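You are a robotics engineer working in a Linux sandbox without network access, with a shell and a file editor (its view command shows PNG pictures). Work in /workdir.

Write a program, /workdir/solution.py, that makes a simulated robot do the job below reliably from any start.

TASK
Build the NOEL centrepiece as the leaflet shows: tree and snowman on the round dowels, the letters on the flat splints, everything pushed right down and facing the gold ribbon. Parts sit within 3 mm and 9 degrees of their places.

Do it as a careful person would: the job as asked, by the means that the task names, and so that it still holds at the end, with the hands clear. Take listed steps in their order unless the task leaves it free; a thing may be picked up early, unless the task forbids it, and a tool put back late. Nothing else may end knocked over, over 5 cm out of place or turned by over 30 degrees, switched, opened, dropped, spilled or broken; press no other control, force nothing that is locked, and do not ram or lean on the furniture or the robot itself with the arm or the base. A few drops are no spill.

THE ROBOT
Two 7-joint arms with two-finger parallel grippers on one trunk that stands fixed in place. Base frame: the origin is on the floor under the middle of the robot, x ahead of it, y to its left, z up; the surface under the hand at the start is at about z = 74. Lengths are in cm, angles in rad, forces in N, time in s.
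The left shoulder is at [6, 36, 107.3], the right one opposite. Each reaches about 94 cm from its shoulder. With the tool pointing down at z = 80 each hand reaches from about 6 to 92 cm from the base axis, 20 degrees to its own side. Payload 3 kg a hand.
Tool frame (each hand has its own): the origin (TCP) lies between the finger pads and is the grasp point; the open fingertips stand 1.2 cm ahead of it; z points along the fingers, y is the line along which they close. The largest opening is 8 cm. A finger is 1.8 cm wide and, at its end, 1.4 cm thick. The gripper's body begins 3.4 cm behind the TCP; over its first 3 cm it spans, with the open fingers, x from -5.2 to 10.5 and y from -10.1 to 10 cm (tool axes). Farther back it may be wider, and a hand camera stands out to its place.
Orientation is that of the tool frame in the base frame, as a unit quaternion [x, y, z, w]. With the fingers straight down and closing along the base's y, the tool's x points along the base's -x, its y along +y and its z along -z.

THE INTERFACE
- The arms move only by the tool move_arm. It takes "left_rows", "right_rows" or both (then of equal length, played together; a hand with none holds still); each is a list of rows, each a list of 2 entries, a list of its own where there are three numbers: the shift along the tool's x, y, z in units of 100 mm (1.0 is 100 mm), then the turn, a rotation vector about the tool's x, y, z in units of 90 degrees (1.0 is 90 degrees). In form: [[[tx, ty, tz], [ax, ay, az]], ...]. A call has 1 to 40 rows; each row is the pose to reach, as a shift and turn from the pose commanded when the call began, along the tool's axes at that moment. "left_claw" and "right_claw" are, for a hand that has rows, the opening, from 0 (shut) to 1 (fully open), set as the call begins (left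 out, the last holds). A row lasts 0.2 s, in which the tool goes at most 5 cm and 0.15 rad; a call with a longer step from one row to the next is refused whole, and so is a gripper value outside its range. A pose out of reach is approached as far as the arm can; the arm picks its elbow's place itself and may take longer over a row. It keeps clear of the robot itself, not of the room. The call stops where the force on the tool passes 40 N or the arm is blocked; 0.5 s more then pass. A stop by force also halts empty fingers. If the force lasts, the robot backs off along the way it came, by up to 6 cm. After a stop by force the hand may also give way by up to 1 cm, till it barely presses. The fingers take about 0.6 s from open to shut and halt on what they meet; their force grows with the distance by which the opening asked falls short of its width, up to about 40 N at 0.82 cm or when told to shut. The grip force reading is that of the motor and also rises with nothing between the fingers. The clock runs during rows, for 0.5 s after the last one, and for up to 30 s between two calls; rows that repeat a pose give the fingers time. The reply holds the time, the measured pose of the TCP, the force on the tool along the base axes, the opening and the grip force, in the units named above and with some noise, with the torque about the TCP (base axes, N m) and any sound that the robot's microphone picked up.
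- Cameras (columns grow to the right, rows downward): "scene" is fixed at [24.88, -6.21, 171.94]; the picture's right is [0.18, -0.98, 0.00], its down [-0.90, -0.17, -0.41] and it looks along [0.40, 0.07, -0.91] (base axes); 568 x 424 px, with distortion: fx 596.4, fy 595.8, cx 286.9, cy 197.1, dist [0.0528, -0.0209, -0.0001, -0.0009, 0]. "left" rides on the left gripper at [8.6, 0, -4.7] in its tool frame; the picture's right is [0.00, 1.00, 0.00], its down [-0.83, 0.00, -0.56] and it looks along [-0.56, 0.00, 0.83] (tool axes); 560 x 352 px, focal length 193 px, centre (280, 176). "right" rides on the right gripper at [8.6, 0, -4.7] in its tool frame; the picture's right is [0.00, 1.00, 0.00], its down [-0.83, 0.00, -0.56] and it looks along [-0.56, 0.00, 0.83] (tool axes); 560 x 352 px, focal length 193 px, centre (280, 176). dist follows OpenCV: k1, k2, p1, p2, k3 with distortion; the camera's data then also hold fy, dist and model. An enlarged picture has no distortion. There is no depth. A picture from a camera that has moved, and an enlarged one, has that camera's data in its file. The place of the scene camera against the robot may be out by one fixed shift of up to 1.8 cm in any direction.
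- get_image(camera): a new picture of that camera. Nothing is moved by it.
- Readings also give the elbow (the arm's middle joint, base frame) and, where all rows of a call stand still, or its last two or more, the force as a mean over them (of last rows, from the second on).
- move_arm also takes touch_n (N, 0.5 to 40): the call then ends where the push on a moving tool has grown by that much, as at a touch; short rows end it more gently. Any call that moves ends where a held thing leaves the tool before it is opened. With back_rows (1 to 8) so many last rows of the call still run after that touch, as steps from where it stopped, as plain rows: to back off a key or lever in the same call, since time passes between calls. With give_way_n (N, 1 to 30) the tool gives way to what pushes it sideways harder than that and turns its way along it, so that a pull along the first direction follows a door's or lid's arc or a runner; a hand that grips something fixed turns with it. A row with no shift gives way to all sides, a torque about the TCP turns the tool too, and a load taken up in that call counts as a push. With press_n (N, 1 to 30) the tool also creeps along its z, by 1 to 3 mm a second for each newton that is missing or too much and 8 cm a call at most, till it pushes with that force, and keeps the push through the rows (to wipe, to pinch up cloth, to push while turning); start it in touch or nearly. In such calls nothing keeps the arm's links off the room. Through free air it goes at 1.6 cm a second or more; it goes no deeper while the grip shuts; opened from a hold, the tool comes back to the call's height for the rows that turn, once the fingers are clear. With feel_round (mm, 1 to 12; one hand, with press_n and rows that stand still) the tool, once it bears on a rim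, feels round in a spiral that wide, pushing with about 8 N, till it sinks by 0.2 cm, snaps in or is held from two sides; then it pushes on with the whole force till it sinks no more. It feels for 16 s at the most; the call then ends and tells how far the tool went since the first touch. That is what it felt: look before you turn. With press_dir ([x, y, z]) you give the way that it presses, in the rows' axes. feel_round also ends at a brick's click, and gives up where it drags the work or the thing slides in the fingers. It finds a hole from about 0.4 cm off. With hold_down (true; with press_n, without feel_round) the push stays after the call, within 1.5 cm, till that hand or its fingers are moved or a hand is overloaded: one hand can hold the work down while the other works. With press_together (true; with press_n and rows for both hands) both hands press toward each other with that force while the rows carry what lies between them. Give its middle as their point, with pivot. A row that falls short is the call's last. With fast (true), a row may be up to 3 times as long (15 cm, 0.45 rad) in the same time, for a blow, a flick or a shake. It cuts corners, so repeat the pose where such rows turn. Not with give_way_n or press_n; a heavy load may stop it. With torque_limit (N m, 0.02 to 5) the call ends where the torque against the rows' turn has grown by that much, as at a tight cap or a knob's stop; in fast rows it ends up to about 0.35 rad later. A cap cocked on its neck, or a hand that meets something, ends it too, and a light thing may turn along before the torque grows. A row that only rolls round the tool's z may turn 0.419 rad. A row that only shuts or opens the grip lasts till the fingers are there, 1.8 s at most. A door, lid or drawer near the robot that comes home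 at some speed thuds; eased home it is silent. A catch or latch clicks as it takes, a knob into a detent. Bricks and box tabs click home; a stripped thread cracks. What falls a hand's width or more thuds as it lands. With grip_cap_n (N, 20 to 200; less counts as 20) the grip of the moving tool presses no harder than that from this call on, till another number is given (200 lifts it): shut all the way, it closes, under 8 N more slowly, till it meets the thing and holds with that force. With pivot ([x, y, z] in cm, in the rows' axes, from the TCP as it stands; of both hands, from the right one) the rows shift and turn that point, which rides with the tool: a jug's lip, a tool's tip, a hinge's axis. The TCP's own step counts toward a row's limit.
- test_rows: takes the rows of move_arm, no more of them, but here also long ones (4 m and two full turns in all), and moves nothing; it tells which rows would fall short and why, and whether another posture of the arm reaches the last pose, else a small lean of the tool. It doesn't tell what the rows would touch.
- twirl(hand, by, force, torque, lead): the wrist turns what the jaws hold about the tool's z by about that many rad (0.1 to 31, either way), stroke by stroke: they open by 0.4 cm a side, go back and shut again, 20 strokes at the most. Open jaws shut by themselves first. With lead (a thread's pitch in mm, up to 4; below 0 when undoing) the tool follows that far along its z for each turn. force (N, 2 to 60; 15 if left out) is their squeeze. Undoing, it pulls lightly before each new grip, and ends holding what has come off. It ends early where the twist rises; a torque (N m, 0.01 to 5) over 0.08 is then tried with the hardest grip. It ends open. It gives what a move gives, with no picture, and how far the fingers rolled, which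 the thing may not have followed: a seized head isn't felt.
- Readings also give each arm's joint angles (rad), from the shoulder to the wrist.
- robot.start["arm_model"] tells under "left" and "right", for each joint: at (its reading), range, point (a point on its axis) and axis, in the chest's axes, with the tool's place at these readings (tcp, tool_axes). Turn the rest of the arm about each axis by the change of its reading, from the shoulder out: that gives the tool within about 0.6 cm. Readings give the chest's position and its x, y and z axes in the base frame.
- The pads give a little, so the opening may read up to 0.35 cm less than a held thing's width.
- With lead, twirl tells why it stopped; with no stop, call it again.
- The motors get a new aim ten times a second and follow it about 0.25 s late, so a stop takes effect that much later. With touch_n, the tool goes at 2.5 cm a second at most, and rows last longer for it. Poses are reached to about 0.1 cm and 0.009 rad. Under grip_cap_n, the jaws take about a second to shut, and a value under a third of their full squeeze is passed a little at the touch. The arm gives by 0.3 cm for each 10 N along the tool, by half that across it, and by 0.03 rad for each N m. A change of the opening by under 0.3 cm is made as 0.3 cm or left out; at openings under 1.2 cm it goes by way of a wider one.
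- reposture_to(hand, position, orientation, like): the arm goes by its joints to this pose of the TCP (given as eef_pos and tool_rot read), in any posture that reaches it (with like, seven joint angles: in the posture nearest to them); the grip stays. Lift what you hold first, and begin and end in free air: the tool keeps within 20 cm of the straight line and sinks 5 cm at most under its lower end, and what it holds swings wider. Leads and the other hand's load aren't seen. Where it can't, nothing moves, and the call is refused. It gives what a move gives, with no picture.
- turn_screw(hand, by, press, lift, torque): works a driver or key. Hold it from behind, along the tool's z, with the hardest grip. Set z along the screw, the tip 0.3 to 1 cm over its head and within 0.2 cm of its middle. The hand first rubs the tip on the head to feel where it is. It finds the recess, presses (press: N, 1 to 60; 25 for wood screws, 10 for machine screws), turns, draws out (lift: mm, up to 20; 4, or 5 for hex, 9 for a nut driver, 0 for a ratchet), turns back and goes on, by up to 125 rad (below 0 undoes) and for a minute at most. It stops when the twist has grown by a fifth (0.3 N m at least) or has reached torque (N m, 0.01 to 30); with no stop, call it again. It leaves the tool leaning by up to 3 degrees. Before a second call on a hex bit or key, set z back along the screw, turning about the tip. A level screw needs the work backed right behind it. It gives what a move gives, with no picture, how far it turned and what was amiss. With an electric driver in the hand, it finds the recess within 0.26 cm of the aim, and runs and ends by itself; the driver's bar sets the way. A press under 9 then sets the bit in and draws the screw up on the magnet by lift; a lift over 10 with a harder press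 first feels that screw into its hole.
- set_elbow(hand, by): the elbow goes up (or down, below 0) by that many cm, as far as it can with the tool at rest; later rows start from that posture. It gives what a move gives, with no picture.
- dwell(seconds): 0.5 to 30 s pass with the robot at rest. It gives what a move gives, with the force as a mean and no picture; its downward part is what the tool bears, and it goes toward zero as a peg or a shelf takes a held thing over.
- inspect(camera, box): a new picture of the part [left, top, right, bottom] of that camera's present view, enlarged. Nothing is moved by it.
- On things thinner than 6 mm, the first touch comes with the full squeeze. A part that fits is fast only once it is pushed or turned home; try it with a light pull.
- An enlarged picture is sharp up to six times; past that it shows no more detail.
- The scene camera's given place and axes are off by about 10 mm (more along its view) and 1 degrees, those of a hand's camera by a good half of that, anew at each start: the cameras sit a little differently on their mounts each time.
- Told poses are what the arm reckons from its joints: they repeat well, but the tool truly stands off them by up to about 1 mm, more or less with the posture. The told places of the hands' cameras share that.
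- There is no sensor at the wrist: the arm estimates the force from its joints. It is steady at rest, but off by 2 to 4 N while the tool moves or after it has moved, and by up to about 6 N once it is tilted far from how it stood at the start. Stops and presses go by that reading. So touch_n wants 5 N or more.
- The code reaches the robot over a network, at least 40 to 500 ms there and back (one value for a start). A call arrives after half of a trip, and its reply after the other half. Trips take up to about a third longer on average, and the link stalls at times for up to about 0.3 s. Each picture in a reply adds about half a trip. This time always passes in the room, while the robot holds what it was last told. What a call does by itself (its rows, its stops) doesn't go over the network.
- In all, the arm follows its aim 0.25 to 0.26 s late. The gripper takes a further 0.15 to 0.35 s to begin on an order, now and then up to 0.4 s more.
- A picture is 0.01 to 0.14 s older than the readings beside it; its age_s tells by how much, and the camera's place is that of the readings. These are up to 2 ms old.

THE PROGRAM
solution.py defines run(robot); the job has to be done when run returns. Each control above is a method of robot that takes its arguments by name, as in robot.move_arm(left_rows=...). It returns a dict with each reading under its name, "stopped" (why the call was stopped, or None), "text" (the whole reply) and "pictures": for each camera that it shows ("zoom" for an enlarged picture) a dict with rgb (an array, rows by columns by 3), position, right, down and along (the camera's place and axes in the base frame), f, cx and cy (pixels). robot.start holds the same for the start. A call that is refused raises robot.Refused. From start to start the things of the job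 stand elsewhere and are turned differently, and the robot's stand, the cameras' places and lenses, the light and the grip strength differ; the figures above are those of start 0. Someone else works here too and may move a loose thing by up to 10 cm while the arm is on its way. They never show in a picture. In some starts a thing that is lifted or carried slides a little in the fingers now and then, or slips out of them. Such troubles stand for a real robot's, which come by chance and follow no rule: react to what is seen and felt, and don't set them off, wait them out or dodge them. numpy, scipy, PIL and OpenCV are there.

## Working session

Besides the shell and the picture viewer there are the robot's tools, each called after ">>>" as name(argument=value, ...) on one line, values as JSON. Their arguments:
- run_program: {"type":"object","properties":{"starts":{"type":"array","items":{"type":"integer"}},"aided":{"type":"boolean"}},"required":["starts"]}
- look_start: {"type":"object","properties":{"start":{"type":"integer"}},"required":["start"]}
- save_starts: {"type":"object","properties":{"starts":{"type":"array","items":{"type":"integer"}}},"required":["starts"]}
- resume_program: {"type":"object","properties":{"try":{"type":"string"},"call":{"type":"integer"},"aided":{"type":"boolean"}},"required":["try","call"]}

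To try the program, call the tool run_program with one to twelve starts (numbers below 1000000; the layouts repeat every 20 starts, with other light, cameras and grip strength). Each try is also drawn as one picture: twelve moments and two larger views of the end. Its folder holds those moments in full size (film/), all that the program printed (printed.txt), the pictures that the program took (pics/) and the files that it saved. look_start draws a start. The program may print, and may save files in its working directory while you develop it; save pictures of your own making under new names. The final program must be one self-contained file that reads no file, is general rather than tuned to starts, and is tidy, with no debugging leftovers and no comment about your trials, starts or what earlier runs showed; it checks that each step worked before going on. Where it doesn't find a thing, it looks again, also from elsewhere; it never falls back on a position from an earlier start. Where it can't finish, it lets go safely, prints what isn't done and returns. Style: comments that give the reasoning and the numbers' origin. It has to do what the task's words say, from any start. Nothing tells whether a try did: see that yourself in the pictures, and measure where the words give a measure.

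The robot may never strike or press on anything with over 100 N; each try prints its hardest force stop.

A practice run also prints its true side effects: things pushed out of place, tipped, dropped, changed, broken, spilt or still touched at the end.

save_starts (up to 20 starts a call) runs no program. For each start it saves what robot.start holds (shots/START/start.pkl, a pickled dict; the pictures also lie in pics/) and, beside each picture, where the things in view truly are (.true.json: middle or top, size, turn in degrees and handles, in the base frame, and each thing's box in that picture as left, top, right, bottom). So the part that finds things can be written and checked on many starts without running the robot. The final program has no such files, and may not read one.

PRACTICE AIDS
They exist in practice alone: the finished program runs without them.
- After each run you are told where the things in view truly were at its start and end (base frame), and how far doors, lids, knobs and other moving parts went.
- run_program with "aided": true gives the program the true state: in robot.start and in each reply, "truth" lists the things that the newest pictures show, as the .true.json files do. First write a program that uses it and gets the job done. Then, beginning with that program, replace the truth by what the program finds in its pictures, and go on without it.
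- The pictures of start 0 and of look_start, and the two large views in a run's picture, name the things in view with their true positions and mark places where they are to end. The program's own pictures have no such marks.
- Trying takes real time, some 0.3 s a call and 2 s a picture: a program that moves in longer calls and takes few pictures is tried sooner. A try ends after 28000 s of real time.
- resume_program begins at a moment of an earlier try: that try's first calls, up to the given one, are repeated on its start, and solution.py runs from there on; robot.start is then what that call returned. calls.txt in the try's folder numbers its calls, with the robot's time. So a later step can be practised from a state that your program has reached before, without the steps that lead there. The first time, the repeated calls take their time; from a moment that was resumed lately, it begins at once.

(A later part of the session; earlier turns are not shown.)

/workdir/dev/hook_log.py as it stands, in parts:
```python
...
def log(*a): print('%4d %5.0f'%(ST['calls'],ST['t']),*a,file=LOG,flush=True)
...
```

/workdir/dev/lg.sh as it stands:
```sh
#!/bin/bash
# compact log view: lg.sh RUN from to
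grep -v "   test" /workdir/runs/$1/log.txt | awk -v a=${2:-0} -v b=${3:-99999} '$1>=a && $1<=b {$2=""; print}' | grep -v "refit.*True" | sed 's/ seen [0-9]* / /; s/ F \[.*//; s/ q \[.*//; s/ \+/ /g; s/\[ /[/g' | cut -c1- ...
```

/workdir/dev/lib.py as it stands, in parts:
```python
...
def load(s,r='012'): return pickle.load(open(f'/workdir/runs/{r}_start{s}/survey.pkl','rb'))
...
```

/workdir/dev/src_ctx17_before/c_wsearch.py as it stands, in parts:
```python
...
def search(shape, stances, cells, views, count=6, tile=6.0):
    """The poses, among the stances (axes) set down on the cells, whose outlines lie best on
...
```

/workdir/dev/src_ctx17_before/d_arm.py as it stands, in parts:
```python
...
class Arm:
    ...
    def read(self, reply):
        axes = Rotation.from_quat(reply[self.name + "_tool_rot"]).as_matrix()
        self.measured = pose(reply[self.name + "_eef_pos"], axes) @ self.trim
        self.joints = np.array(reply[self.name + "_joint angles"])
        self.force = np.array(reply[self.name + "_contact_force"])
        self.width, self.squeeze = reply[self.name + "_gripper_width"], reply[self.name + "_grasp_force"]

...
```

```bash
cd /workdir/dev; cat > stat_expa.py <<'E'
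import pickle,glob,numpy as np
np.set_printoptions(precision=2,suppress=True,linewidth=200)
D=[]
for f in sorted(glob.glob('/workdir/runs/061*/expa.pkl')):
    d=pickle.load(open(f,'rb')); 
    for r in d: r['s']=f.split('/')[-2][9:]
    D+=d; print(f,len(d))
for v in range(5):
    R=[r for r in D if r['v']==v]; H=[r for r in R if 'held' in r]
    dx=np.array([r['held']-r['before'] for r in H]); N=np.array([r['N'] for r in H]); rot=np.array([r['rot'] for r in H])
    a=np.abs(dx[:,0])
    print('v',v,len(R),'out',len(R)-len(H),'|dx| med %.2f p90 %.2f >.25: %d >.45: %d'%(np.median(a),np.percentile(a,90),(a>.25).sum(),(a>.45).sum()),'|dz|>.25',(abs(dx[:,2])>.25).sum(),'N',np.percentile(N,[5,25,50,75,95]),'rot>6',(np.abs(rot).max(1)>6).sum())
for k in range(3):
    R=[r for r in D if r['r']==k and 'held' in r]; H=[r for r in R if 'after' in r]
    a=np.array([np.linalg.norm(r['after'][:2]) for r in H])
    print('r',k,len(R),'gone',len(R)-len(H),'move med %.2f p90 %.2f >.3: %d'%(np.median(a),np.percentile(a,90),(a>.3).sum()))
for r in D:
    if 'after' not in r or abs((r['held']-r['before'])[0])>.3 or np.linalg.norm(r['after'][:2])>.45: print(r['s'],'v',r['v'],'r',r['r'],'w',r['w'],'N',r['N'],'b %.0f l %.0f yaw %.0f'%(r['bear'],r['lean'],r['yaw']),r['before'],r.get('held'),r.get('rot'),r.get('after'))
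E
python3 stat_expa.py
```

```text
/workdir/runs/061_start100/expa.pkl 91
/workdir/runs/061_start105/expa.pkl 90
/workdir/runs/061_start112/expa.pkl 81
/workdir/runs/061_start117/expa.pkl 89
/workdir/runs/061_start119/expa.pkl 73
v 0 92 out 1 |dx| med 0.03 p90 0.45 >.25: 12 >.45: 10 |dz|>.25 1 N [ 1.2   2.4   3.    4.2  12.15] rot>6 43
v 1 76 out 0 |dx| med 0.03 p90 0.31 >.25: 10 >.45: 6 |dz|>.25 4 N [ 2.    2.4   2.9   3.62 11.15] rot>6 25
v 2 91 out 0 |dx| med 0.05 p90 0.48 >.25: 16 >.45: 10 |dz|>.25 3 N [ 2.05  2.6   3.1   4.15 10.9 ] rot>6 33
v 3 81 out 0 |dx| med 0.03 p90 0.13 >.25: 5 >.45: 2 |dz|>.25 1 N [0.9 1.6 2.1 3.4 8.6] rot>6 24
v 4 84 out 0 |dx| med 0.04 p90 0.35 >.25: 12 >.45: 7 |dz|>.25 3 N [ 1.52  2.48  2.85  4.03 11.37] rot>6 32
r 0 146 gone 2 move med 0.02 p90 0.13 >.3: 3
r 1 136 gone 0 move med 0.02 p90 0.13 >.3: 2
r 2 141 gone 1 move med 0.03 p90 0.09 >.3: 3
100 v 0 r 1 w 2.22 N 13.5 b -135 l 25 yaw -3 [-0.06  0.11  0.01] [0.41 0.01 0.21] [ 2.34 -0.39 -4.37] [0.04 0.03 0.04]
100 v 2 r 2 w 2.85 N 3.1 b -135 l 25 yaw 4 [-0.07 -0.03 -0.  ] [0.36 0.02 0.05] [-0.66 -1.83  3.77] [ 0.04 -0.01  0.03]
100 v 2 r 0 w 2.92 N 3.2 b 0 l 1 yaw 3 [-0.06  0.01  0.07] [-0.61  0.01  0.01] [ -0.66  -1.19 -14.29] [ 0.02  0.01 -0.  ]
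100 v 0 r 0 w 2.89 N 0.3 b -180 l 13 yaw -8 [-0.12  0.04  0.06] [ 0.37 -0.    0.15] [ 1.21 -1.51 -8.66] [0.22 0.2  0.06]
105 v 4 r 1 w 2.89 N 2.8 b -135 l 1 yaw -9 [-0.    0.15  0.06] [-0.77 -0.01  0.04] [-0.31 -0.11  5.83] [ 0.06 -0.11 -0.02]
105 v 4 r 1 w 2.94 N 2.2 b -180 l 24 yaw -4 [ 0.11 -0.06  0.08] [-0.54  0.01 -0.25] [ 1.95  0.58 -3.87] [0.03 0.06 0.  ]
105 v 2 r 2 w 2.96 N 2.1 b -180 l 24 yaw -6 [ 0.01 -0.02  0.06] [0.36 0.01 0.19] [ 2.81 -1.27 -5.84] [ 0.   -0.    0.01]
105 v 0 r 0 w 2.96 N 3.0 b -135 l 25 yaw 5 [-0.07  0.08  0.04] [-0.92  0.   -0.44] [-1.83  7.31  0.88] [ 0.05 -0.03  0.03]
105 v 3 r 0 w 3.38 N 1.0 b -135 l 25 yaw -3 [0.12 0.   0.08] [0.56 0.   0.3 ] [-0.04 -1.34 -2.  ] [0. 0. 0.]
105 v 1 r 2 w 2.87 N 2.5 b -135 l 25 yaw 2 [-0.1  -0.06 -0.01] [-0.5   0.01 -0.46] [-0.18  3.55 -3.25] [-0.09 -0.03 -0.03]
105 v 4 r 1 w 2.96 N 2.6 b -135 l 1 yaw -0 [-0.07 -0.04  0.06] [-0.58 -0.   -0.01] [-0.46 -0.06 13.73] [ 0.13 -0.09 -0.03]
105 v 0 r 0 w 2.91 N 0.2 b -135 l 1 yaw 6 [-0.02  0.02  0.06] [-0.59  0.    0.06] [-0.66 -0.14  6.08] [ 0.02 -0.01 -0.02]
112 v 0 r 2 w 2.88 N 0.2 b -45 l 1 yaw 31 [-0.11  0.01  0.04] [0.34 0.06 0.08] [-0.41  0.   36.06] [ 0.05 -0.01  0.02]
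112 v 4 r 1 w 2.88 N 0.6 b -45 l 1 yaw 36 [0.11 0.   0.02] [-0.33  0.05 -0.02] [-2.87 -9.45 35.35] [-0.09  0.   -0.03]
112 v 4 r 0 w 2.49 N 22.2 b -45 l 1 yaw 29 [-0.02  0.05  0.09] [0.3  0.07 0.03] [-1.62 -6.39 33.97] [0.16 0.03 0.01]
112 v 3 r 2 w 3.25 N 2.1 b -180 l 12 yaw 2 [-0.06 -0.06  0.05] [-0.52  0.05  0.24] [-0.16  1.42  1.68] [ 0.43  0.   -0.08]
112 v 1 r 0 w 2.88 N 2.8 b -180 l 12 yaw -0 [0.02 0.01 0.05] [-0.73  0.05  0.32] [-0.64 -0.68 -0.16] [ 0.25  0.03 -0.01]
112 v 3 r 2 w 3.28 N 3.3 b -180 l 12 yaw -1 [-0.12 -0.07  0.06] [-0.36  0.04  0.23] [-0.75  0.14 -1.49] [ 0.5 -0.  -0.1]
112 v 1 r 0 w 2.94 N 2.4 b -180 l 12 yaw 2 [-0.09  0.04  0.06] [0.21 0.05 0.05] [-0.02 -0.7   1.68] [ 0.17 -0.02 -0.04]
112 v 2 r 2 w 2.97 N 3.2 b -45 l 1 yaw -5 [0.03 0.01 0.03] [0.76 0.03 0.03] [ 0.09  1.56 -6.77] [ 0.13 -0.01 -0.  ]
112 v 0 r 2 w 2.91 N 2.5 b -45 l 1 yaw -3 [0.01 0.02 0.01] [ 0.52  0.03 -0.13] [-0.71  0.96 -4.83] [0.09 0.04 0.01]
112 v 0 r 1 w 2.86 N 0.4 b -45 l 1 yaw -3 [ 0.09 -0.    0.01] [ 1.09 -0.03  0.16] [ 1.2   0.31 -2.08] [0.11 0.04 0.02]
112 v 4 r 1 w 2.13 N 6.1 b 0 l 25 yaw -5 [-0.02 -0.    0.12] [0.33 0.11 0.27] [ 1.15 -1.52  3.53] [ 0.19 -0.06  0.11]
112 v 2 r 1 w 2.97 N 2.5 b 0 l 25 yaw 9 [ 0.01  0.06 -0.  ] [0.31 0.05 0.23] [-3.59 -1.01  7.  ] [-0.02  0.01  0.02]
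112 v 4 r 2 w 2.91 N 2.1 b 0 l 25 yaw 4 [-0.08 -0.04  0.  ] [0.24 0.05 0.18] [-0.72 -0.24  0.51] [-0.    0.02  0.03]
117 v 2 r 0 w 2.74 N 4.8 b -45 l 25 yaw -8 [0.02 0.01 0.09] [-0.54 -0.06  0.08] [  1.56   3.41 -16.7 ] [0.37 0.39 0.17]
117 v 4 r 0 w 2.92 N 1.6 b -45 l 25 yaw -4 [ 0.01 -0.03  0.05] [0.92 0.04 0.31] [ 2.01 -1.23 -1.64] [-0.05 -0.07 -0.01]
117 v 1 r 0 w 2.88 N 3.1 b -45 l 25 yaw -8 [ 0.01 -0.1   0.04] [-0.53  0.05 -0.16] [ 3.24  1.83 -2.19] [ 0.05 -0.    0.03]
117 v 4 r 2 w 2.81 N 3.3 b -45 l 25 yaw 14 [ 0.01 -0.03  0.06] [0.5  0.01 0.2 ] [-2.53  1.04  2.85] [0.07 0.03 0.04]
117 v 1 r 1 w 2.84 N 2.2 b -180 l 13 yaw 4 [-0.08  0.04  0.01] [-0.86  0.04 -0.47] [-1.52  0.19 17.1 ] [-0.04 -0.01  0.02]
117 v 4 r 1 w 2.23 N 12.0 b -180 l 13 yaw 7 [0.01 0.   0.03] [0.83 0.05 0.35] [-1.26 11.96  7.02] [ 0.33 -0.2   0.05]
117 v 2 r 0 w 2.18 N 8.8 b -180 l 13 yaw 4 [-0.02 -0.01  0.04] [-0.66  0.05 -0.58] [0.16 0.85 4.27] [-0.85 -0.02 -0.2 ]
117 v 2 r 1 w 2.93 N 2.0 b -180 l 24 yaw 2 [-0.03  0.16  0.08] [-0.79  0.02  0.34] [ 1.03 -9.46  1.94] [ 0.17 -0.05 -0.14]
117 v 2 r 1 w 2.72 N 2.9 b -180 l 24 yaw 2 [0.01 0.12 0.06] [ 0.48  0.05 -0.17] [1.27 1.02 0.9 ] [ 0.   -0.01  0.01]
117 v 0 r 1 w 2.93 N 3.0 b -180 l 24 yaw 3 [ 0.07 -0.07  0.06] None None None
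117 v 1 r 1 w 2.84 N 2.6 b 0 l 13 yaw 3 [0.11 0.03 0.08] [0.42 0.03 0.19] [-0.42 -1.6   1.84] [0.04 0.03 0.  ]
119 v 4 r 0 w 2.76 N 3.0 b -45 l 1 yaw 3 [-0.06  0.04  0.06] [-0.04  0.03 -0.08] [ 0.54  0.4  -1.22] None
119 v 2 r 2 w 2.89 N 2.1 b 0 l 13 yaw 5 [0.01 0.04 0.03] [-0.83  0.01 -0.14] [-1.11 -0.15  6.52] [-0.07 -0.    0.01]
119 v 0 r 0 w 2.94 N 2.2 b 0 l 13 yaw 6 [0.07 0.01 0.12] [ 0.88 -0.03  0.15] [-1.62 -3.15 -4.14] [ 0.01  0.15 -0.  ]
119 v 0 r 1 w 2.34 N 8.6 b 0 l 13 yaw -9 [0.02 0.02 0.01] [0.72 0.   0.12] [ 1.02  4.08 -4.92] [0.42 0.01 0.1 ]
119 v 3 r 1 w 2.68 N 5.6 b 0 l 13 yaw -3 [ 0.01 -0.07  0.08] [0.82 0.06 0.15] [ 0.59 -0.55  3.38] [ 0.03 -0.02  0.01]
119 v 4 r 2 w 2.79 N 4.6 b 45 l 1 yaw -1 [0.07 0.06 0.1 ] [0.64 0.06 0.12] [-0.14 -1.79  9.55] [ 0.06 -0.    0.02]
119 v 2 r 2 w 2.5 N 13.6 b 45 l 1 yaw 8 [0.01 0.09 0.06] [ 1.1   0.05 -0.16] [-0.39 -2.9  -2.36] [ 0.03 -0.08  0.02]
119 v 1 r 2 w 2.35 N 10.3 b -45 l 11 yaw 1 [-0.   -0.02  0.08] [ 1.1   0.04 -0.43] [ 0.41 -1.88 -1.65] [ 0.05 -0.03 -0.  ]
119 v 4 r 0 w 2.89 N 2.5 b -135 l 23 yaw -3 [-0.08  0.02  0.06] [-0.04  0.09  0.18] [-1.85 -1.01 -2.4 ] None
119 v 0 r 2 w 2.81 N 20.5 b 135 l 13 yaw -4 [-0.06  0.07  0.14] [0.27 0.06 0.24] [ 1.24  0.97 -4.23] [ 0.08 -0.02  0.02]
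119 v 1 r 0 w 2.82 N 3.7 b 135 l 13 yaw -7 [ 0.04 -0.02  0.07] [ 0.96 -0.    0.24] [ 2.19 -0.48 -6.11] [ 0.01  0.02 -0.03]
119 v 2 r 1 w 2.41 N 10.7 b 135 l 25 yaw 3 [-0.1 -0.   0.1] [0.3  0.02 0.32] [-2.05 -1.09  2.93] [ 0.03  0.03 -0.  ]
119 v 0 r 0 w 2.89 N 2.7 b 135 l 25 yaw -4 [0.02 0.09 0.06] [0.65 0.04 0.28] [ 1.64 -2.24 -0.98] [-0.06  0.02 -0.04]
119 v 1 r 2 w 2.74 N 5.0 b -135 l 23 yaw -3 [ 0.1  -0.01 -0.04] [0.12 0.02 0.07] [-1.8  -0.18 -2.76] None
119 v 2 r 1 w 2.91 N 2.7 b -45 l 23 yaw -4 [0.02 0.04 0.06] [ 0.83  0.06 -0.31] [-0.29 -1.47  2.11] [0.01 0.02 0.  ]
119 v 2 r 2 w 2.79 N 4.0 b -45 l 23 yaw -4 [-0.03  0.02  0.1 ] [-0.56  0.    0.2 ] [-2.   -7.88 10.38] [ 0.03  0.02 -0.11]
119 v 1 r 2 w 2.83 N 3.7 b -45 l 23 yaw 10 [0.   0.   0.04] [ 0.52  0.04 -0.2 ] [-0.47 -1.37 -1.39] [ 0.04  0.01 -0.01]
119 v 4 r 2 w 3.87 N 0.2 b -45 l 23 yaw 3 [ 0.13 -0.14  0.03] [0.08 0.   0.15] [0.13 3.8  0.71] [-0.53  0.05  0.28]
119 v 4 r 0 w 2.89 N 2.6 b 135 l 25 yaw -2 [ 0.01 -0.06  0.07] [0.35 0.04 0.23] [ 0.79 -0.59 -0.43] [ 0.01  0.02 -0.01]
```

```bash
cd /workdir/dev; cat > t1.py <<'E'
import sys,re,glob,numpy as np,collections
for what in ('head','body'):
  R=collections.defaultdict(list)
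  for f in sorted(glob.glob('/workdir/runs/*/log.txt')):
    n=int(f.split('/')[-2][:3])
    if n<46 or n>60: continue
    L=open(f).read().split('\n')
    for i,l in enumerate(L):
        if re.search('PICK the '+what,l) and re.search(r'to \[\s*\S+\s+\S+\s+(77\.[5-8]|82\.[0-3])\]',l):
            j=i+1
            while j<len(L) and not re.search('PICK|BUILD|MISHAP step|PRESENT|let go',L[j]): j+=1
            B=L[i:j+1]
            cl=[re.search(r'close (\S+) (\S+) (\S+) (\S+)',x) for x in B if ' close ' in x]
            k=[q for q,x in enumerate(B) if ' sight ' in x]
            if not cl or not k: continue
            rel=lambda x: np.array(re.search(r'rel \[(.*?)\]',x)[1].split(),float)
            a=[x for x in B[:k[0]] if 'rel [' in x]; b=[x for x in B[k[0]:] if 'rel [' in x]
            if not b: R[cl[-1][1]].append('OUT'); continue
            R[cl[-1][1]].append('%.1f(%s)'%(rel(b[min(1,len(b)-1)])[2]-rel(a[-1])[2],re.search(r'N (\S+)',b[0])[1]))
  for k in sorted(R): print(what,k,len(R[k]),' '.join(R[k]))
E
python3 t1.py; grep -v "TRIAL" ../runs/061_start117/log.txt | sed -n '/FORCED/,$p' | grep -v "   test\|refit.*True\|untwist" | awk '{$2="";print}' | sed 's/ F \[.*//; s/ q \[.*//; s/ seen [0-9]* / /; s/ d \[.*//' | cut -c1-170
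```

```text
head 2.90 66 0.0(2.1) 0.2(2.1) 0.0(3.0) 0.0(2.2) -0.0(2.1) 0.1(1.8) 0.0(2.1) 0.0(2.5) 0.0(2.1) 0.0(2.7) 0.0(2.9) 0.0(2.3) 0.0(3.4) 0.0(2.4) 0.0(1.6) 0.0(2.9) 0.0(2.1) 0.0(2.8) 0.0(2.5) 0.0(1.9) 0.0(1.9) 0.0(2.6) 0.0(2.6) 0.0(2.3) 0.0(2.1) 0.3(4.7) -0.0(2.8) 0.0(2.5) 0.0(2.2) 0.3(2.5) 0.0(2.0) 0.1(2.6) -0.0(2.3) 0.0(1.8) 0.0(1.9) 0.4(1.8) 0.0(2.4) 0.2(2.7) 0.0(2.5) 0.0(1.9) 0.0(2.7) 0.0(2.3) 0.5(3.7) 0.0(2.7) 0.3(3.6) 0.1(2.0) 0.0(3.2) 0.1(1.7) 0.2(1.7) 0.2(4.2) -0.0(2.9) 0.0(1.7) 0.1(1.7) -0.0(2.9) 0.0(1.9) -0.0(3.4) 0.5(3.9) -0.1(2.9) -0.1(3.3) 0.6(4.1) -0.0(1.7) 0.0(2.3) 0.0(1.9) OUT -0.0(1.8) 0.0(2.3)
head 3.05 3 0.0(2.2) 0.0(1.9) 0.4(1.8)
head 3.20 3 0.1(1.0) 0.5(1.5) 0.8(0.7)
head 3.50 8 0.9(1.0) 0.1(2.7) 0.0(4.4) 0.0(4.5) 0.2(3.4) 0.4(3.0) 0.6(3.6) 0.6(3.0)
body 4.00 80 0.3(3.3) -0.0(1.7) 0.0(2.1) 0.5(1.2) 0.1(2.2) -0.0(1.8) -0.0(1.4) 0.0(1.2) -0.0(2.1) 0.5(1.8) 0.3(1.5) 0.0(2.3) 0.0(1.6) 0.1(1.4) -0.0(1.9) 0.0(1.9) 0.0(1.7) 0.5(3.4) 0.0(1.7) 0.6(2.7) 0.0(1.2) -0.0(0.9) 0.0(0.9) 0.4(3.7) 0.1(1.1) 0.3(1.3) 0.0(2.1) 0.6(2.7) -0.0(1.9) OUT -0.0(1.2) 0.0(1.4) 0.1(1.4) 0.1(1.5) -0.1(1.5) 0.2(1.2) 0.2(2.3) 0.0(1.2) 0.4(4.3) 0.2(3.5) 0.0(0.7) -0.0(1.1) 0.0(1.8) -0.0(1.2) -0.0(0.7) 0.6(3.6) -0.0(1.5) 0.5(2.9) 0.5(1.7) 0.0(1.1) 0.7(2.9) 0.4(1.9) -0.0(1.4) 0.0(1.2) -0.0(1.3) 0.0(1.1) 0.0(1.7) -0.0(1.6) -0.0(1.7) 0.3(4.6) 0.0(1.2) 0.5(2.8) 0.0(1.9) 0.0(1.4) -0.1(0.9) -0.1(1.2) 0.0(1.7) 0.7(1.8) OUT 0.0(1.4) -0.0(1.2) 0.0(1.7) 0.0(1.9) 0.6(3.2) 0.3(1.5) 0.2(1.6) 0.0(2.3) 0.0(1.5) 0.8(2.9) 0.0(1.5)
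body 4.15 6 -0.0(1.7) 0.0(1.4) -0.1(1.1) 0.3(1.7) 0.6(2.4) 0.4(2.5)
body 4.30 1 OUT
body 4.45 1 0.0(0.8)
body 4.60 1 -0.0(2.8)
869  FORCED DROP
898  find: missing [] found [('the head', [56.8, -25.0, 76.5], 38)] cpu 3
910  study the head (array([ 56.8, -25. , 76.5]), 'up', array([ 0.46, 0.43, -0.78]), 'yaw -137') [209] sc 0.90
910  TILT 141 nose -0.63
911  GOAL tilt 141
911  PICK the head right cost 31.98 w 3.9 open 5.3 at [0.1 0.1 1.4] from [ 56.8 -25. 76.5] yaw -86 to [ 61. -15.5 78.1] yaw 129 lean [22. 22.] rise 0.00
919  STOP row 4 (right hand): the held thing left the tool [] [57.15, -25.02, 77.46] [1.0, -1.9, 1.7]
927  close 2.90 True 2.92 2.3
928  hand w 2.92 N 2.3 rel [-0.06 0.22 0.02] [-0.1 -1.9 0.4] [212] sc 0.91 n 1 z 77.53
931  hand w 2.92 N 2.2 rel [-0.06 0.22 0.02] [-0.1 -1.9 0.5] [213] sc 0.87 n 1 z 80.49
936  hand w 2.92 N 2.4 rel [-0.02 0.23 0.01] [-0.1 -1.7 0.8] [214] sc 0.68 n 78 z 80.54
938  let go w 2.9 2.1
959  study the head (array([ 59.9, -14.9, 76.8]), 'up', array([0.64, 0.02, 0.77]), 'yaw -89') [215] sc 0.87
959  TILT 40 nose -0.00
963  GOAL tilt 39
963  PICK the head right cost 8.17 w 3.9 open 5.3 at [-0. 0. 1.8] from [ 59.9 -14.9 76.8] yaw 53 to [ 58.2 -20. 75.4] yaw 129 lean [20. 20.] rise 0.00
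971  STOP row 4 (right hand): the held thing left the tool [] [60.09, -15.3, 77.09] [1.5, -0.7, 0.4]
976  close 2.90 True 2.77 3.0
977  hand w 2.77 N 3.0 rel [ 0.01 -0.18 0.07] [ 0.3 1. -1. ] [218] sc 0.80 n 1 z 77.12
980  hand w 2.77 N 2.6 rel [ 0.01 -0.18 0.07] [ 0.3 0.8 -0.8] [219] sc 0.85 n 1 z 80.11
985  hand w 2.77 N 2.7 rel [ 0.03 -0.18 0.07] [ 0.3 1. -1.1] [220] sc 0.69 n 78 z 80.57
987  let go w 2.77 3.0
1005  study the head (array([ 58.8, -20.1, 77.1]), 'up', array([ 0.64, -0.01, 0.77]), 'yaw -1') [221] sc 0.86
1005  TILT 40 nose 0.64
1007  GOAL tilt 0
1007  PICK the head right cost 1.24 w 3.9 open 5.3 at [-0. -0. 1.8] from [ 58.8 -20.1 77.1] yaw -1 to [ 59.2 -19.7 74.9] yaw 45 lean [ 17. -17.] rise 0.00
1020  close 2.90 True 2.93 2.2
1021  hand w 2.93 N 2.2 rel [-0.01 0.03 0.09] [ 0. -0.5 -0.1] [224] sc 0.93 n 1 z 77.18
1022  STOP row 7 (right hand): the held thing left the tool [] [59.22, -20.07, 80.11] [1.4, -0.5, -1.9]
1025  hand w 2.84 N 2.0 rel [-0.23 0.02 1.3 ] [ 0.3 21.8 1.9] [225] sc 0.53 n 78 z 80.18
1030  hand w 2.84 N 2.1 rel [-0.12 0.02 1.23] [ 0.5 26.4 3.5] [226] sc 0.63 n 78 z 82.27
1031  STOP row 4 (right hand): the force on the tool changed by as much as was asked [] [58.46, -20.59, 79.09] [-0.2, 0.0, 3.4]
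1031  MISHAP set_down stopped in row 4 (right hand): the force on the tool changed by as much as was asked; the commanded pose now lies on the row's line, as far along as
1034  PUT AWAY
1040  hand w 2.84 N 1.9 rel [-0.14 0.02 1.26] [ 0.1 25.6 3.5] [227] sc 0.62 n 78 z 79.86
1042  let go w 2.84 2.0
1061  study the head (array([ 55.2, -28.7, 77.3]), 'up', array([0.69, 0.72, 0.01]), 'yaw 46') [228] sc 0.89
1061  TILT 89 nose 1.00
1062  GOAL tilt 39
1062  PICK the head right cost 7.88 w 3.9 open 5.3 at [-0. 0. 1.8] from [ 55.2 -28.7 77.3] yaw 20 to [ 58.5 -18.9 75.4] yaw -5 lean [ -5. -18.] rise 0.00
1070  STOP row 3 (right hand): the held thing left the tool [] [55.4, -28.62, 77.01] [1.8, -0.2, -1.9]
1076  close 2.90 True 2.86 2.6
1077  hand w 2.86 N 2.6 rel [-0.19 0.22 0.11] [-0.9 -0.3 0.4] [231] sc 0.78 n 1 z 77.17
1080  hand w 2.86 N 2.5 rel [-0.19 0.22 0.11] [-0.8 -0.2 0.4] [232] sc 0.86 n 1 z 80.16
1085  hand w 2.86 N 2.5 rel [-0.27 0.22 0.11] [-0.9 -1.6 1.2] [233] sc 0.46 n 78 z 78.60
1087  let go w 2.88 2.4
1105  study the head (array([ 58.8, -18.3, 77. ]), 'up', array([0.45, 0.46, 0.77]), 'yaw 0') [234] sc 0.88
1105  TILT 40 nose 0.45
1107  GOAL tilt 0
1107  PICK the head right cost 1.47 w 3.9 open 5.3 at [-0. -0. 1.8] from [ 58.8 -18.3 77. ] yaw 45 to [ 58.9 -17.5 74.9] yaw 135 lean [17. 17.] rise 0.00
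1120  close 2.90 True 2.93 1.6
1121  hand w 2.93 N 1.6 rel [-0. 0.04 -0.01] [ 0. -0.3 -1.2] [237] sc 0.94 n 1 z 77.07
1124  hand w 2.93 N 2.5 rel [-0.04 0.04 0.02] [ 0.1 -0.2 -1.2] [238] sc 0.89 n 1 z 80.09
1129  hand w 2.93 N 1.6 rel [ 0.05 0.03 -0.02] [-0.2 -0.4 -0.5] [239] sc 0.65 n 78 z 78.65
1131  let go w 2.99 3.8
1152  study the head (array([ 58.8, -17.9, 76.7]), 'up', array([0., 0., 1.]), 'yaw 89') [240] sc 0.85
1152  STOOD UP in 5 steps
1167  study the body (array([ 71.8, -30. , 76.3]), 'up', array([ 0., -0., 1.]), 'yaw -38') [241] sc 0.87
1171  PICK the body right cost 1.35 w 5.0 open 6.4 at [-0. -0. 2.2] from [ 71.8 -30. 76.3] yaw 52 to [ 59.9 -28. 74.9] yaw 90 lean [ 0. -0.] rise 0.00
1188  close 4.00 True 4.03 1.7
1189  hand w 4.03 N 1.7 rel [0.07 0.03 0.04] [-0.1 -0.8 -0.5] [244] sc 0.65 n 78 z 76.61
1190  STOP row 4 (right hand): the held thing left the tool [] [71.81, -29.96, 78.32] [1.0, -1.8, -1.7]
1193  hand w 4.01 N 1.1 rel [0.09 0.03 0.01] [ 0. -0.8 -0.2] [245] sc 0.79 n 1 z 79.58
1197  FORCED DROP
1226  find: missing [] found [('the body', [59.9, -24.6, 77.3], 66)] cpu 2
1238  study the body (array([ 59.9, -24.6, 77.3]), 'up', array([-0.03, 0.9 , -0.44]), 'yaw 2') [247] sc 0.88
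1238  TILT 116 nose 0.00
1239  GOAL tilt 90
1239  PICK the body right cost 13.83 w 5.0 open 6.4 at [-0. -0. 2.2] from [ 59.9 -24.6 77.3] yaw 116 to [ 53.3 -30.6 77.3] yaw 71 lean [18. -6.] rise 0.00
1248  STOP row 2 (right hand): the held thing left the tool [] [59.96, -24.59, 77.65] [0.8, -1.0, -1.2]
1255  close 4.00 True 4.01 1.2
1256  hand w 4.01 N 1.2 rel [-0.02 -0.16 0.14] [-0.1 0.8 0. ] [250] sc 0.83 n 1 z 77.70
1259  hand w 4.01 N 1.3 rel [-0.02 -0.16 0.14] [-0.1 0.7 0.1] [251] sc 0.84 n 1 z 80.70
1264  hand w 4.01 N 1.1 rel [-0.01 -0.16 0.14] [ 0.1 -1.4 -1. ] [252] sc 0.74 n 1 z 79.18
1266  let go w 4.03 2.2
1284  study the body (array([ 54.8, -29. , 77.3]), 'up', array([-0.8 , -0.6 , 0.09]), 'yaw -53') [253] sc 0.86
1284  TILT 85 nose -0.00
1285  GOAL tilt 39
1285  PICK the body right cost 7.84 w 5.0 open 6.4 at [-0. -0. 2.2] from [ 54.8 -29. 77.3] yaw 62 to [ 58.9 -27. 75.5] yaw -176 lean [ 6. -37.] rise 0.00
1298  close 4.00 True 4.03 1.5
1299  hand w 4.03 N 1.5 rel [0.02 0.22 0.05] [-0. -1. -1.] [256] sc 0.52 n 78 z 77.60
1302  hand w 4.03 N 1.7 rel [-0.04 0.2 0.06] [-0.1 -3.2 -2.2] [257] sc 0.82 n 1 z 82.04
1310  hand w 4.09 N 2.8 rel [-0.1 0.2 0.25] [ 0. -1.2 -1. ] [258] sc 0.74 n 78 z 84.39
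1311  play the arm fell short miss 4.22 0.007 trim [-0.06 -0.03 -0.07]
1311  MISHAP set_down the arm fell short
1314  play the arm fell short miss 4.21 0.005 trim [-0.06 -0.03 -0.07]
1314  PUT AWAY
1317  play the arm fell short miss 4.24 0.007 trim [-0.06 -0.03 -0.07]
1317  MISHAP set_down the arm fell short
1317  MISHAP put_away the arm fell short
1320  PUT AWAY
1326  hand w 4.03 N 1.7 rel [-0.13 0.22 0.45] [ 0. -1.3 -0.3] [259] sc 0.89 n 1 z 79.36
1328  let go w 4.09 2.9
1370  find: missing [] found [('the body', [55.6, -29.0, 77.3], 115)] cpu 2
1370  study the body (array([ 55.6, -29. , 77.3]), 'up', array([ 0.35, 0.84, -0.42]), 'yaw -22')
1370  TILT 115 nose 0.00
1371  GOAL tilt 90
1371  PICK the body right cost 13.78 w 5.0 open 6.4 at [-0. -0. 2.2] from [ 55.6 -29. 77.3] yaw 92 to [ 54.3 -30.6 77.3] yaw 71 lean [18. -6.] rise 0.00
1384  close 4.00 True 4.03 1.7
1385  hand w 4.03 N 1.7 rel [-0.07 -0.16 0.08] [-0.1 1.3 0.2] [263] sc 0.75 n 1 z 77.61
1388  hand w 4.03 N 1.6 rel [-0.03 -0.16 0.04] [-0. 1. -0.] [264] sc 0.92 n 1 z 80.67
1393  hand w 4.03 N 1.2 rel [-0.18 -0.17 0.07] [-0.2 -0.2 -0. ] [265] sc 0.49 n 78 z 79.18
1395  let go w 4.03 1.6
1415  study the body (array([ 55.7, -29.1, 77.3]), 'up', array([-0.79, -0.61, 0.03]), 'yaw -52') [266] sc 0.86
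1415  TILT 88 nose -0.00
1416  GOAL tilt 39
1416  PICK the body right cost 7.38 w 5.0 open 6.4 at [-0. -0. 2.2] from [ 55.7 -29.1 77.3] yaw 64 to [59.9 -6.6 75.5] yaw 139 lean [-22. -31.] rise 0.00
1429  close 4.00 True 4.03 1.4
1430  hand w 4.03 N 1.4 rel [0.03 0.21 0.03] [-0.1 0.6 -0.4] [269] sc 0.49 n 78 z 77.56
1433  hand w 4.03 N 1.5 rel [0.01 0.21 0.04] [-0.1 0.8 -0.8] [270] sc 0.74 n 1 z 80.55
1438  hand w 4.03 N 1.5 rel [-0.58 0.17 0.64] [-0.2 3.1 -0.6] [271] sc 0.78 n 78 z 79.15
1440  let go w 4.09 2.9
1461  study the body (array([60. , -8. , 77.4]), 'up', array([-0. , -0.62, 0.78]), 'yaw 90') [272] sc 0.92
1461  TILT 39 nose -0.62
1466  GOAL tilt 0
1466  PICK the body right cost 1.35 w 5.0 open 6.4 at [-0. -0. 2.2] from [60. -8. 77.4] yaw 90 to [59.9 -8. 74.9] yaw 180 lean [ -0. -30.] rise 0.00
1475  STOP row 4 (right hand): the held thing left the tool [] [59.97, -7.99, 77.56] [1.0, -1.9, 0.8]
1480  close 4.00 True 4.0 1.7
1481  hand w 4.0 N 1.7 rel [0.05 0.01 0.02] [-0.4 -1.8 -1.7] [275] sc 0.61 n 78 z 77.62
1484  hand w 4.0 N 0.9 rel [0.08 0.02 0. ] [-0.4 -2. -1.5] [276] sc 0.74 n 1 z 80.56
1489  hand w 4.0 N 1.3 rel [0.09 0.02 0.01] [-0.6 -1.3 -1.7] [277] sc 0.60 n 78 z 78.92
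1491  let go w 4.0 1.9
1509  study the body (array([59.9, -8. , 77.2]), 'up', array([ 0.01, -0.01, -1. ]), 'yaw -12') [278] sc 0.86
1509  TILT 179 nose 0.01
1510  GOAL tilt 116
1510  PICK the body right cost 19.22 w 5.0 open 6.4 at [0.3 0. 2. ] from [59.9 -8. 77.2] yaw 134 to [58.4 -9.4 78.3] yaw 45 lean [ 13. -13.] rise 0.00
1523  close 4.00 True 4.03 1.9
1524  hand w 4.03 N 1.9 rel [0.06 0.04 0.07] [-0.1 -3.1 -0.5] [281] sc 0.72 n 1 z 77.68
1527  hand w 4.03 N 1.7 rel [0.05 0.04 0.08] [-0.3 -2.5 -1.8] [282] sc 0.75 n 1 z 80.71
1532  hand w 4.03 N 1.3 rel [0.09 0.04 0.06] [-0.3 -2. -1.8] [283] sc 0.53 n 78 z 79.50
1534  let go w 4.09 3.1
1552  study the body (array([59.9, -8. , 77.3]), 'up', array([-0.66, -0.61, 0.43]), 'yaw -2') [284] sc 0.94
1552  TILT 65 nose -0.64
1557  GOAL tilt 0
1557  PICK the body left cost 2.96 w 5.0 open 6.4 at [-0. -0. 2.2] from [59.9 -8. 77.3] yaw -137 to [59.9 -8. 74.9] yaw -90 lean [-24. 0.] rise 0.00
1570  close 4.00 True 4.07 2.0
1571  hand w 4.07 N 2.0 rel [-0.03 0. 0.07] [-0. -0.5 -0.2] [287] sc 0.97 n 1 z 77.50
1574  hand w 4.09 N 3.7 rel [-0.08 0. 0.13] [-0. -1. -0.4] [288] sc 0.90 n 1 z 80.50
1579  hand w 4.09 N 2.9 rel [-0.01 0. 0.35] [-0.1 -2.1 -0.3] [289] sc 0.66 n 78 z 78.86
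1581  let go w 4.07 3.1
1600  study the body (array([59.8, -8.1, 77.2]), 'up', array([ 0. , -0.01, -1. ]), 'yaw -43') [290] sc 0.87
1600  TILT 180 nose 0.01
1604  GOAL tilt 116
1604  PICK the body right cost 18.41 w 5.0 open 6.4 at [-0. -0. 2.2] from [59.8 -8.1 77.2] yaw 135 to [58.4 -9.4 78.3] yaw 45 lean [ 13. -13.] rise 0.00
1618  close 4.00 True 4.03 1.3
1619  hand w 4.03 N 1.3 rel [ 0.03 0.04 -0.03] [-0.1 -0.6 -1.1] [293] sc 0.70 n 78 z 77.32
1622  hand w 4.03 N 1.2 rel [ 0.03 0.04 -0.03] [-0.2 -0.5 -1.5] [294] sc 0.71 n 78 z 80.34
1627  hand w 4.03 N 1.2 rel [ 0.12 0.01 -0.13] [ 0.2 -0.1 2. ] [295] sc 0.51 n 78 z 79.08
1629  let go w 4.05 2.7
1647  study the body (array([59.9, -8. , 77.3]), 'up', array([-0.62, -0.65, 0.43]), 'yaw 1') [296] sc 0.93
1647  TILT 65 nose -0.64
1649  GOAL tilt 0
1649  PICK the body right cost 3.00 w 5.0 open 6.4 at [0.2 0.2 2.5] from [59.9 -8. 77.3] yaw 46 to [59.9 -8. 74.9] yaw 135 lean [-32. -32.] rise 0.00
1657  STOP row 4 (right hand): the held thing left the tool [] [59.78, -8.24, 77.89] [0.3, -1.9, 2.2]
1662  close 4.00 True 4.0 1.7
1663  hand w 4.0 N 1.7 rel [-0.03 0.04 0.02] [ 0.3 -0.3 1.5] [299] sc 0.54 n 78 z 77.94
1666  hand w 4.01 N 2.5 rel [0.03 0.05 0.05] [ 0.4 -0.9 2.1] [300] sc 0.58 n 78 z 80.93
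1668  STOP row 17 (right hand): the held thing left the tool [] [59.61, -7.76, 80.93] [-0.7, -0.1, -3.1]
1672  hand w 4.0 N 1.8 rel [0.03 0.03 0.25] [-0.2 -2.6 -1.3] [301] sc 0.78 n 1 z 79.92
1674  let go w 4.0 0.8
1694  study the body (array([60. , -8. , 77.2]), 'up', array([ 0. , -0.01, -1. ]), 'yaw -43') [302] sc 0.87
1694  TILT 179 nose 0.01
1698  GOAL tilt 116
1698  PICK the body right cost 18.42 w 5.0 open 6.4 at [-0. -0. 2.2] from [60. -8. 77.2] yaw 134 to [58.4 -9.4 78.3] yaw 45 lean [ 13. -13.] rise 0.00
1712  close 4.00 True 4.03 2.3
1713  hand w 4.03 N 2.3 rel [-0.53 0. 0.47] [ 0. 1.7 -0. ] [305] sc 0.74 n 78 z 77.45
1718  STOP row 2 (right hand): the held thing left the tool [] [59.94, -7.93, 77.44] [-1.6, 1.1, -2.6]
1724  close 4.00 True 4.03 1.6
1725  hand w 4.03 N 1.6 rel [-0.03 0.04 0.11] [-0.2 -2.3 -1. ] [307] sc 0.72 n 78 z 77.47
1728  hand w 4.03 N 1.3 rel [-0.04 0.04 0.11] [-0.1 -2.1 -1. ] [308] sc 0.72 n 1 z 80.48
1733  hand w 4.05 N 2.3 rel [-0.03 0.02 0.14] [ 0.4 -0.4 2. ] [309] sc 0.64 n 78 z 79.07
1735  let go w 4.07 2.6
1739  NOT STOOD UP
1741  END cpu 247 real 1236 MB 426 {'move_arm': (806, 560), 'get_image': (27, 9), 'test_rows': (261, 43), 'inspect': (494, 156), 'reposture_to': (16, 12), 'dwell': (137, 
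```

```bash
cd /workdir/dev; for s in 105 100; do echo == $s; grep -v "TRIAL" ../runs/061_start$s/log.txt | sed -n '/FORCED/,$p' | grep "FORCED\|TILT\|MISHAP\|STOOD\|DRAG\|40 N\|passed\|blocked\|find" | awk '{$2="";print}' | sed 's/ F \[.*//; s/ q \[.*//; s/ seen [0-9]* / /; s/ d \[.*//' | cut -c1-150; done; grep -h "STOP" ../runs/061_start117/log.txt ../runs/061_start100/log.txt | grep -v "left the tool" | cut -c1-220
```

```text
== 105
824  FORCED DROP
853  find: missing [] found [('the head', [57.4, -33.0, 76.4], 115)] cpu 2
867  TILT 117 nose -0.63
935  TILT 139 nose -0.47
982  TILT 90 nose 0.00
1028  TILT 65 nose 0.64
1071  TILT 40 nose 0.45
1115  STOOD UP in 5 steps
1150  FORCED DROP
1182  find: missing [] found [('the body', [56.6, -11.7, 77.2], 87)] cpu 2
1194  TILT 87 nose 0.00
1264  find: missing [] found [('the body', [55.5, 0.5, 77.3], 83)] cpu 2
1264  TILT 83 nose 0.00
1340  find: missing [] found [('the body', [55.5, 6.6, 77.2], 89)] cpu 2
1340  TILT 89 nose -0.00
1389  TILT 65 nose -0.00
1435  TILT 39 nose -0.44
1481  STOOD UP in 5 steps
1559  FORCED DROP
1590  find: missing [] found [('the head', [55.0, -28.2, 76.5], 38)] cpu 2
1602  TILT 141 nose -0.63
1607  MISHAP pick something has been moved
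1607  MISHAP pick something has been moved
1639  find: missing [] found [('the hat', [45.7, -35.4, 75.9], 0)] cpu 6
1653  TILT 39 nose -0.63
1697  STOOD UP in 2 steps
== 100
824  FORCED DROP
853  find: missing [] found [('the head', [69.3, -33.5, 76.3], 90)] cpu 3
865  TILT 89 nose 1.00
911  TILT 39 nose 0.45
960  STOOD UP in 2 steps
994  FORCED DROP
1023  find: missing [] found [('the head', [74.8, -38.1, 76.4], 38)] cpu 2
1035  TILT 39 nose -0.63
1082  STOOD UP in 1 steps
1118  FORCED DROP
1149  find: missing [] found [('the head', [72.3, -35.6, 77.1], 114)] cpu 2
1164  TILT 114 nose 0.91
1212  TILT 65 nose 0.91
1257  TILT 40 nose 0.64
1308  STOOD UP in 3 steps
1348  FORCED DROP
1377  find: missing [] found [('the head', [70.3, -36.6, 76.3], 114)] cpu 2
1389  TILT 65 nose -0.64
1435  STOOD UP in 1 steps
1474  FORCED DROP
1506  find: missing [] found [('the head', [70.3, -36.6, 76.3], 114)] cpu 2
1521  TILT 65 nose -0.64
1572  STOOD UP in 1 steps
1616  FORCED DROP
1647  find: missing [] found [('the head', [69.2, -35.3, 77.0], 89)] cpu 2
1659  TILT 90 nose 0.71
1676  MISHAP in_hand it can't be made out in the hand
1676  MISHAP pick it can't be made out in the hand
1676  MISHAP pick it can't be made out in the hand
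1732  find: missing [] found [('the head', [70.8, -36.2, 77.0], 90)] cpu 2
1732  TILT 90 nose 0.71
1803  find: missing [] found [('the head', [71.2, -37.5, 77.0], 41)] cpu 2
1803  TILT 41 nose 0.65
1848  STOOD UP in 3 steps
1031  1372    STOP row 4 (right hand): the force on the tool changed by as much as was asked [] [58.46, -20.59, 79.09] [-0.2, 0.0, 3.4]
1689  2220    STOP row 6 (right hand): the force on the tool changed by as much as was asked [] [70.45, -36.39, 76.14] [-0.9, 0.4, 0.2]
```

```bash
cd /workdir/dev; ./lg.sh 061_start105 1150 1400 | grep -v "untwist\|TRIAL"; echo; ./lg.sh 061_start105 1590 1700 | grep -v "untwist\|TRIAL";  echo; ./lg.sh 061_start100 1659 1803 | grep -v "untwist\|TRIAL"; grep -n "40 N\|passed" ../runs/061_start100/calls.txt | head; tail -3 ../runs/061_start100/printed.txt
```

```text
1150 FORCED DROP
1182 find: missing [] found [('the body', [56.6, -11.7, 77.2], 87)] cpu 2
1194 study the body (array([56.6, -11.7, 77.3]), 'up', array([0.68, 0.73, 0.06]), 'yaw 137') [249] sc 0.95 d [-0.01 0. 0.04] r [-2.1 -0.5 -0.7] n1
1194 TILT 87 nose 0.00
1198 GOAL tilt 64
1198 PICK the body left cost 11.11 w 5.0 open 6.4 at [-0. -0. 2.2] from [56.6 -11.7 77.3] yaw -133 to [53.4 -1.4 76.3] yaw -135 lean [29. -29.] rise 0.00
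1211 close 4.00 True 4.06 2.2
1212 hand w 4.06 N 2.2 rel [0.19 0.02 0.14] [-0. -0.3 0.5] [252] sc 0.86 n 1 z 77.48
1215 hand w 4.11 N 3.3 rel [0.17 0.02 0.28] [-0. 0.4 0.2] [253] sc 0.85 n 1 z 80.47
1220 hand w 4.39 N 13.6 rel [0.16 0.02 0.36] [-0. 0.1 0.4] [254] sc 0.84 n 1 z 79.29
1222 let go w 4.17 6.5
1264 find: missing [] found [('the body', [55.5, 0.5, 77.3], 83)] cpu 2
1264 study the body (array([55.5, 0.5, 77.3]), 'up', array([0.65, 0.75, 0.12]), 'yaw 139')
1264 TILT 83 nose 0.00
1268 GOAL tilt 64
1268 PICK the body left cost 10.87 w 5.0 open 6.4 at [-0. -0. 2.2] from [55.5 0.5 77.3] yaw -131 to [53.4 4.6 76.3] yaw -135 lean [29. -29.] rise 0.00
1282 close 4.00 True 4.01 1.4
1283 hand w 4.01 N 1.4 rel [-0.08 0.02 0.09] [0.1 -0.4 0.2] [258] sc 0.84 n 1 z 77.51
1286 hand w 4.1 N 3.4 rel [0.22 0.02 0.33] [-0. 0.1 0.3] [259] sc 0.85 n 1 z 80.47
1291 hand w 4.17 N 5.1 rel [0.19 0.02 0.39] [0. -0.5 0.5] [260] sc 0.85 n 1 z 79.28
1293 let go w 4.33 11.4
1340 find: missing [] found [('the body', [55.5, 6.6, 77.2], 89)] cpu 2
1340 study the body (array([55.5, 6.6, 77.2]), 'up', array([0.69, -0.72, 0.02]), 'yaw 44')
1340 TILT 89 nose -0.00
1344 GOAL tilt 64
1344 PICK the body right cost 10.77 w 5.0 open 6.4 at [-0. -0. 2.2] from [55.5 6.6 77.2] yaw 134 to [52.9 -10. 76.3] yaw 180 lean [-0. -26.] rise 0.00
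1353 STOP row 4 (right hand): the held thing left the tool [] [55.53, 6.57, 77.53] [-2.5, -0.5, -0.8]
1358 close 4.00 True 4.0 1.7
1359 hand w 4.0 N 1.7 rel [0.01 0.01 0.03] [-0.1 0.1 0.8] [264] sc 0.81 n 1 z 77.58
1362 hand w 4.0 N 0.9 rel [0.02 0.01 0.03] [0. 0. 1.1] [265] sc 0.83 n 1 z 81.06
1367 hand w 4.0 N 1.6 rel [0.02 -0. 0.07] [0. 0. -0.9] [266] sc 0.78 n 1 z 79.17
1369 let go w 4.01 2.3
1389 study the body (array([54.9, -10. , 77.3]), 'up', array([0.91, -0. , 0.42]), 'yaw 90') [267] sc 0.94 d [0. -0.02 0.02] r [0.1 -0.1 0.3] n1
1389 TILT 65 nose -0.00
1393 GOAL tilt 39
1393 PICK the body right cost 6.57 w 5.0 open 6.4 at [-0. -0. 2.2] from [54.9 -10. 77.3] yaw -0 to [52.9 -17. 75.5] yaw -45 lean [-4. -4.] rise 0.00

1590 find: missing [] found [('the head', [55.0, -28.2, 76.5], 38)] cpu 2
1602 study the head (array([55. , -28.1, 76.5]), 'up', array([0.45, 0.44, -0.78]), 'yaw -136') [294] sc 0.91 d [0. 0.03 -0. ] r [2.9 -2.9 0.4] n1
1602 TILT 141 nose -0.63
1603 GOAL tilt 141
1603 PICK the head right cost 29.30 w 3.9 open 5.3 at [0.1 -0.1 1.4] from [55. -28.1 76.5] yaw 173 to [54.5 -34.1 78.1] yaw 96 lean [31. -0.] rise 0.00
1607 refit the hat False [295] sc 0.10 d [0.21 -0.31 -0. ] r [-0.1 -0.1 0.1] n1
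1607 MISHAP pick something has been moved
1607 MISHAP pick something has been moved
1639 find: missing [] found [('the hat', [45.7, -35.4, 75.9], 0)] cpu 6
1653 study the head (array([55. , -28.1, 76.5]), 'up', array([-0.46, -0.43, 0.78]), 'yaw 43') [298] sc 0.91 d [-0.02 0.01 -0.03] r [1.6 1.4 1.4] n1
1653 TILT 39 nose -0.63
1655 GOAL tilt 0
1655 PICK the head right cost 1.15 w 3.9 open 5.3 at [-0. -0. 1.8] from [55. -28.1 76.5] yaw 43 to [55.3 -28.3 74.8] yaw -45 lean [17. 17.] rise 0.00
1668 close 2.90 True 2.94 2.3
1669 hand w 2.94 N 2.3 rel [-0.02 -0. -0. ] [-0.1 3.4 -0.8] [301] sc 0.69 n 78 z 77.08
1672 hand w 2.94 N 2.3 rel [-0.05 -0. 0. ] [-0.3 2.7 -0.9] [302] sc 0.81 n 1 z 80.13
1677 hand w 2.92 N 2.0 rel [-0.08 -0. 0.02] [-0.1 2.1 -0.6] [303] sc 0.88 n 1 z 78.34
1679 let go w 2.96 2.9
1697 study the head (array([54.9, -28.1, 76.7]), 'up', array([0., -0., 1.]), 'yaw -45') [304] sc 0.85 d [-0. -0.07 0.04] r [-4.4 -0.6 -0.3] n1
1697 STOOD UP in 2 steps
1699 END cpu 197 real 1246 MB 427 {'move_arm': (766, 586), 'get_image': (24, 9), 'test_rows': (241, 48), 'inspect': (516, 182), 'dwell': (143, 67), 'reposture_to': (9, 6)}

1659 study the head (array([69.2, -35.3, 77. ]), 'up', array([-0.72, 0.7 , 0.01]), 'yaw 91') [293] sc 0.90 d [0.01 0.02 0.04] r [-0.4 -0. 0.4] n1
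1659 TILT 90 nose 0.71
1660 GOAL tilt 64
1660 PICK the head right cost 10.30 w 3.9 open 5.3 at [-0. 0. 1.8] from [69.2 -35.3 77. ] yaw 136 to [70.1 -37.5 75.9] yaw 90 lean [26. 0.] rise 0.00
1668 STOP row 3 (right hand): the held thing left the tool [] [69.44, -35.11, 76.84] [-0.9, 0.3, -0.4]
1674 close 2.90 True 2.92 0.6
1676 hand w 2.92 N 1.0 [296] sc 0.45 n 78 z 76.91
1676 MISHAP in_hand it can't be made out in the hand
1676 MISHAP pick it can't be made out in the hand
1676 MISHAP pick it can't be made out in the hand
1679 PUT AWAY
1687 hand w 2.89 N 0.8 rel [-0.68 0.13 -1.56] [0.2 -2.4 -15.5] [297] sc 0.57 n 78 z 78.54
1689 STOP row 6 (right hand): the force on the tool changed by as much as was asked [] [70.45, -36.39, 76.14] [-0.9, 0.4, 0.2]
1689 let go w 2.92 1.3
1732 find: missing [] found [('the head', [70.8, -36.2, 77.0], 90)] cpu 2
1732 study the head (array([70.8, -36.2, 77. ]), 'up', array([-0.53, 0.85, 0. ]), 'yaw 77')
1732 TILT 90 nose 0.71
1733 GOAL tilt 39
1733 PICK the head right cost 7.10 w 3.9 open 5.3 at [-0. 0. 1.8] from [70.8 -36.2 77. ] yaw 122 to [71.1 -36.9 75.3] yaw 90 lean [21. 0.] rise 0.00
1741 STOP row 2 (right hand): the held thing left the tool [] [71.01, -36.09, 76.85] [-1.1, -0.9, -0.5]
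1750 close 2.90 True 2.92 2.7
1751 hand w 2.92 N 2.7 rel [0.2 0.01 0.13] [0.1 -0.7 0.4] [301] sc 0.67 n 78 z 76.96
1754 hand w 2.92 N 3.1 rel [0.21 0.02 0.12] [0.4 -1.2 0.3] [302] sc 0.70 n 78 z 80.65
1759 hand w 2.92 N 2.6 rel [-0.77 0.03 0.48] [0.5 -5.4 -0.4] [303] sc 0.53 n 78 z 78.57
1761 let go w 2.92 3.5
1803 find: missing [] found [('the head', [71.2, -37.5, 77.0], 41)] cpu 2
1803 study the head (array([71.2, -37.5, 77. ]), 'up', array([0.36, 0.54, 0.76]), 'yaw 56')
1803 TILT 41 nose 0.65
stood up in 1
the head: it can't be made out in the hand
stood up in 3
```

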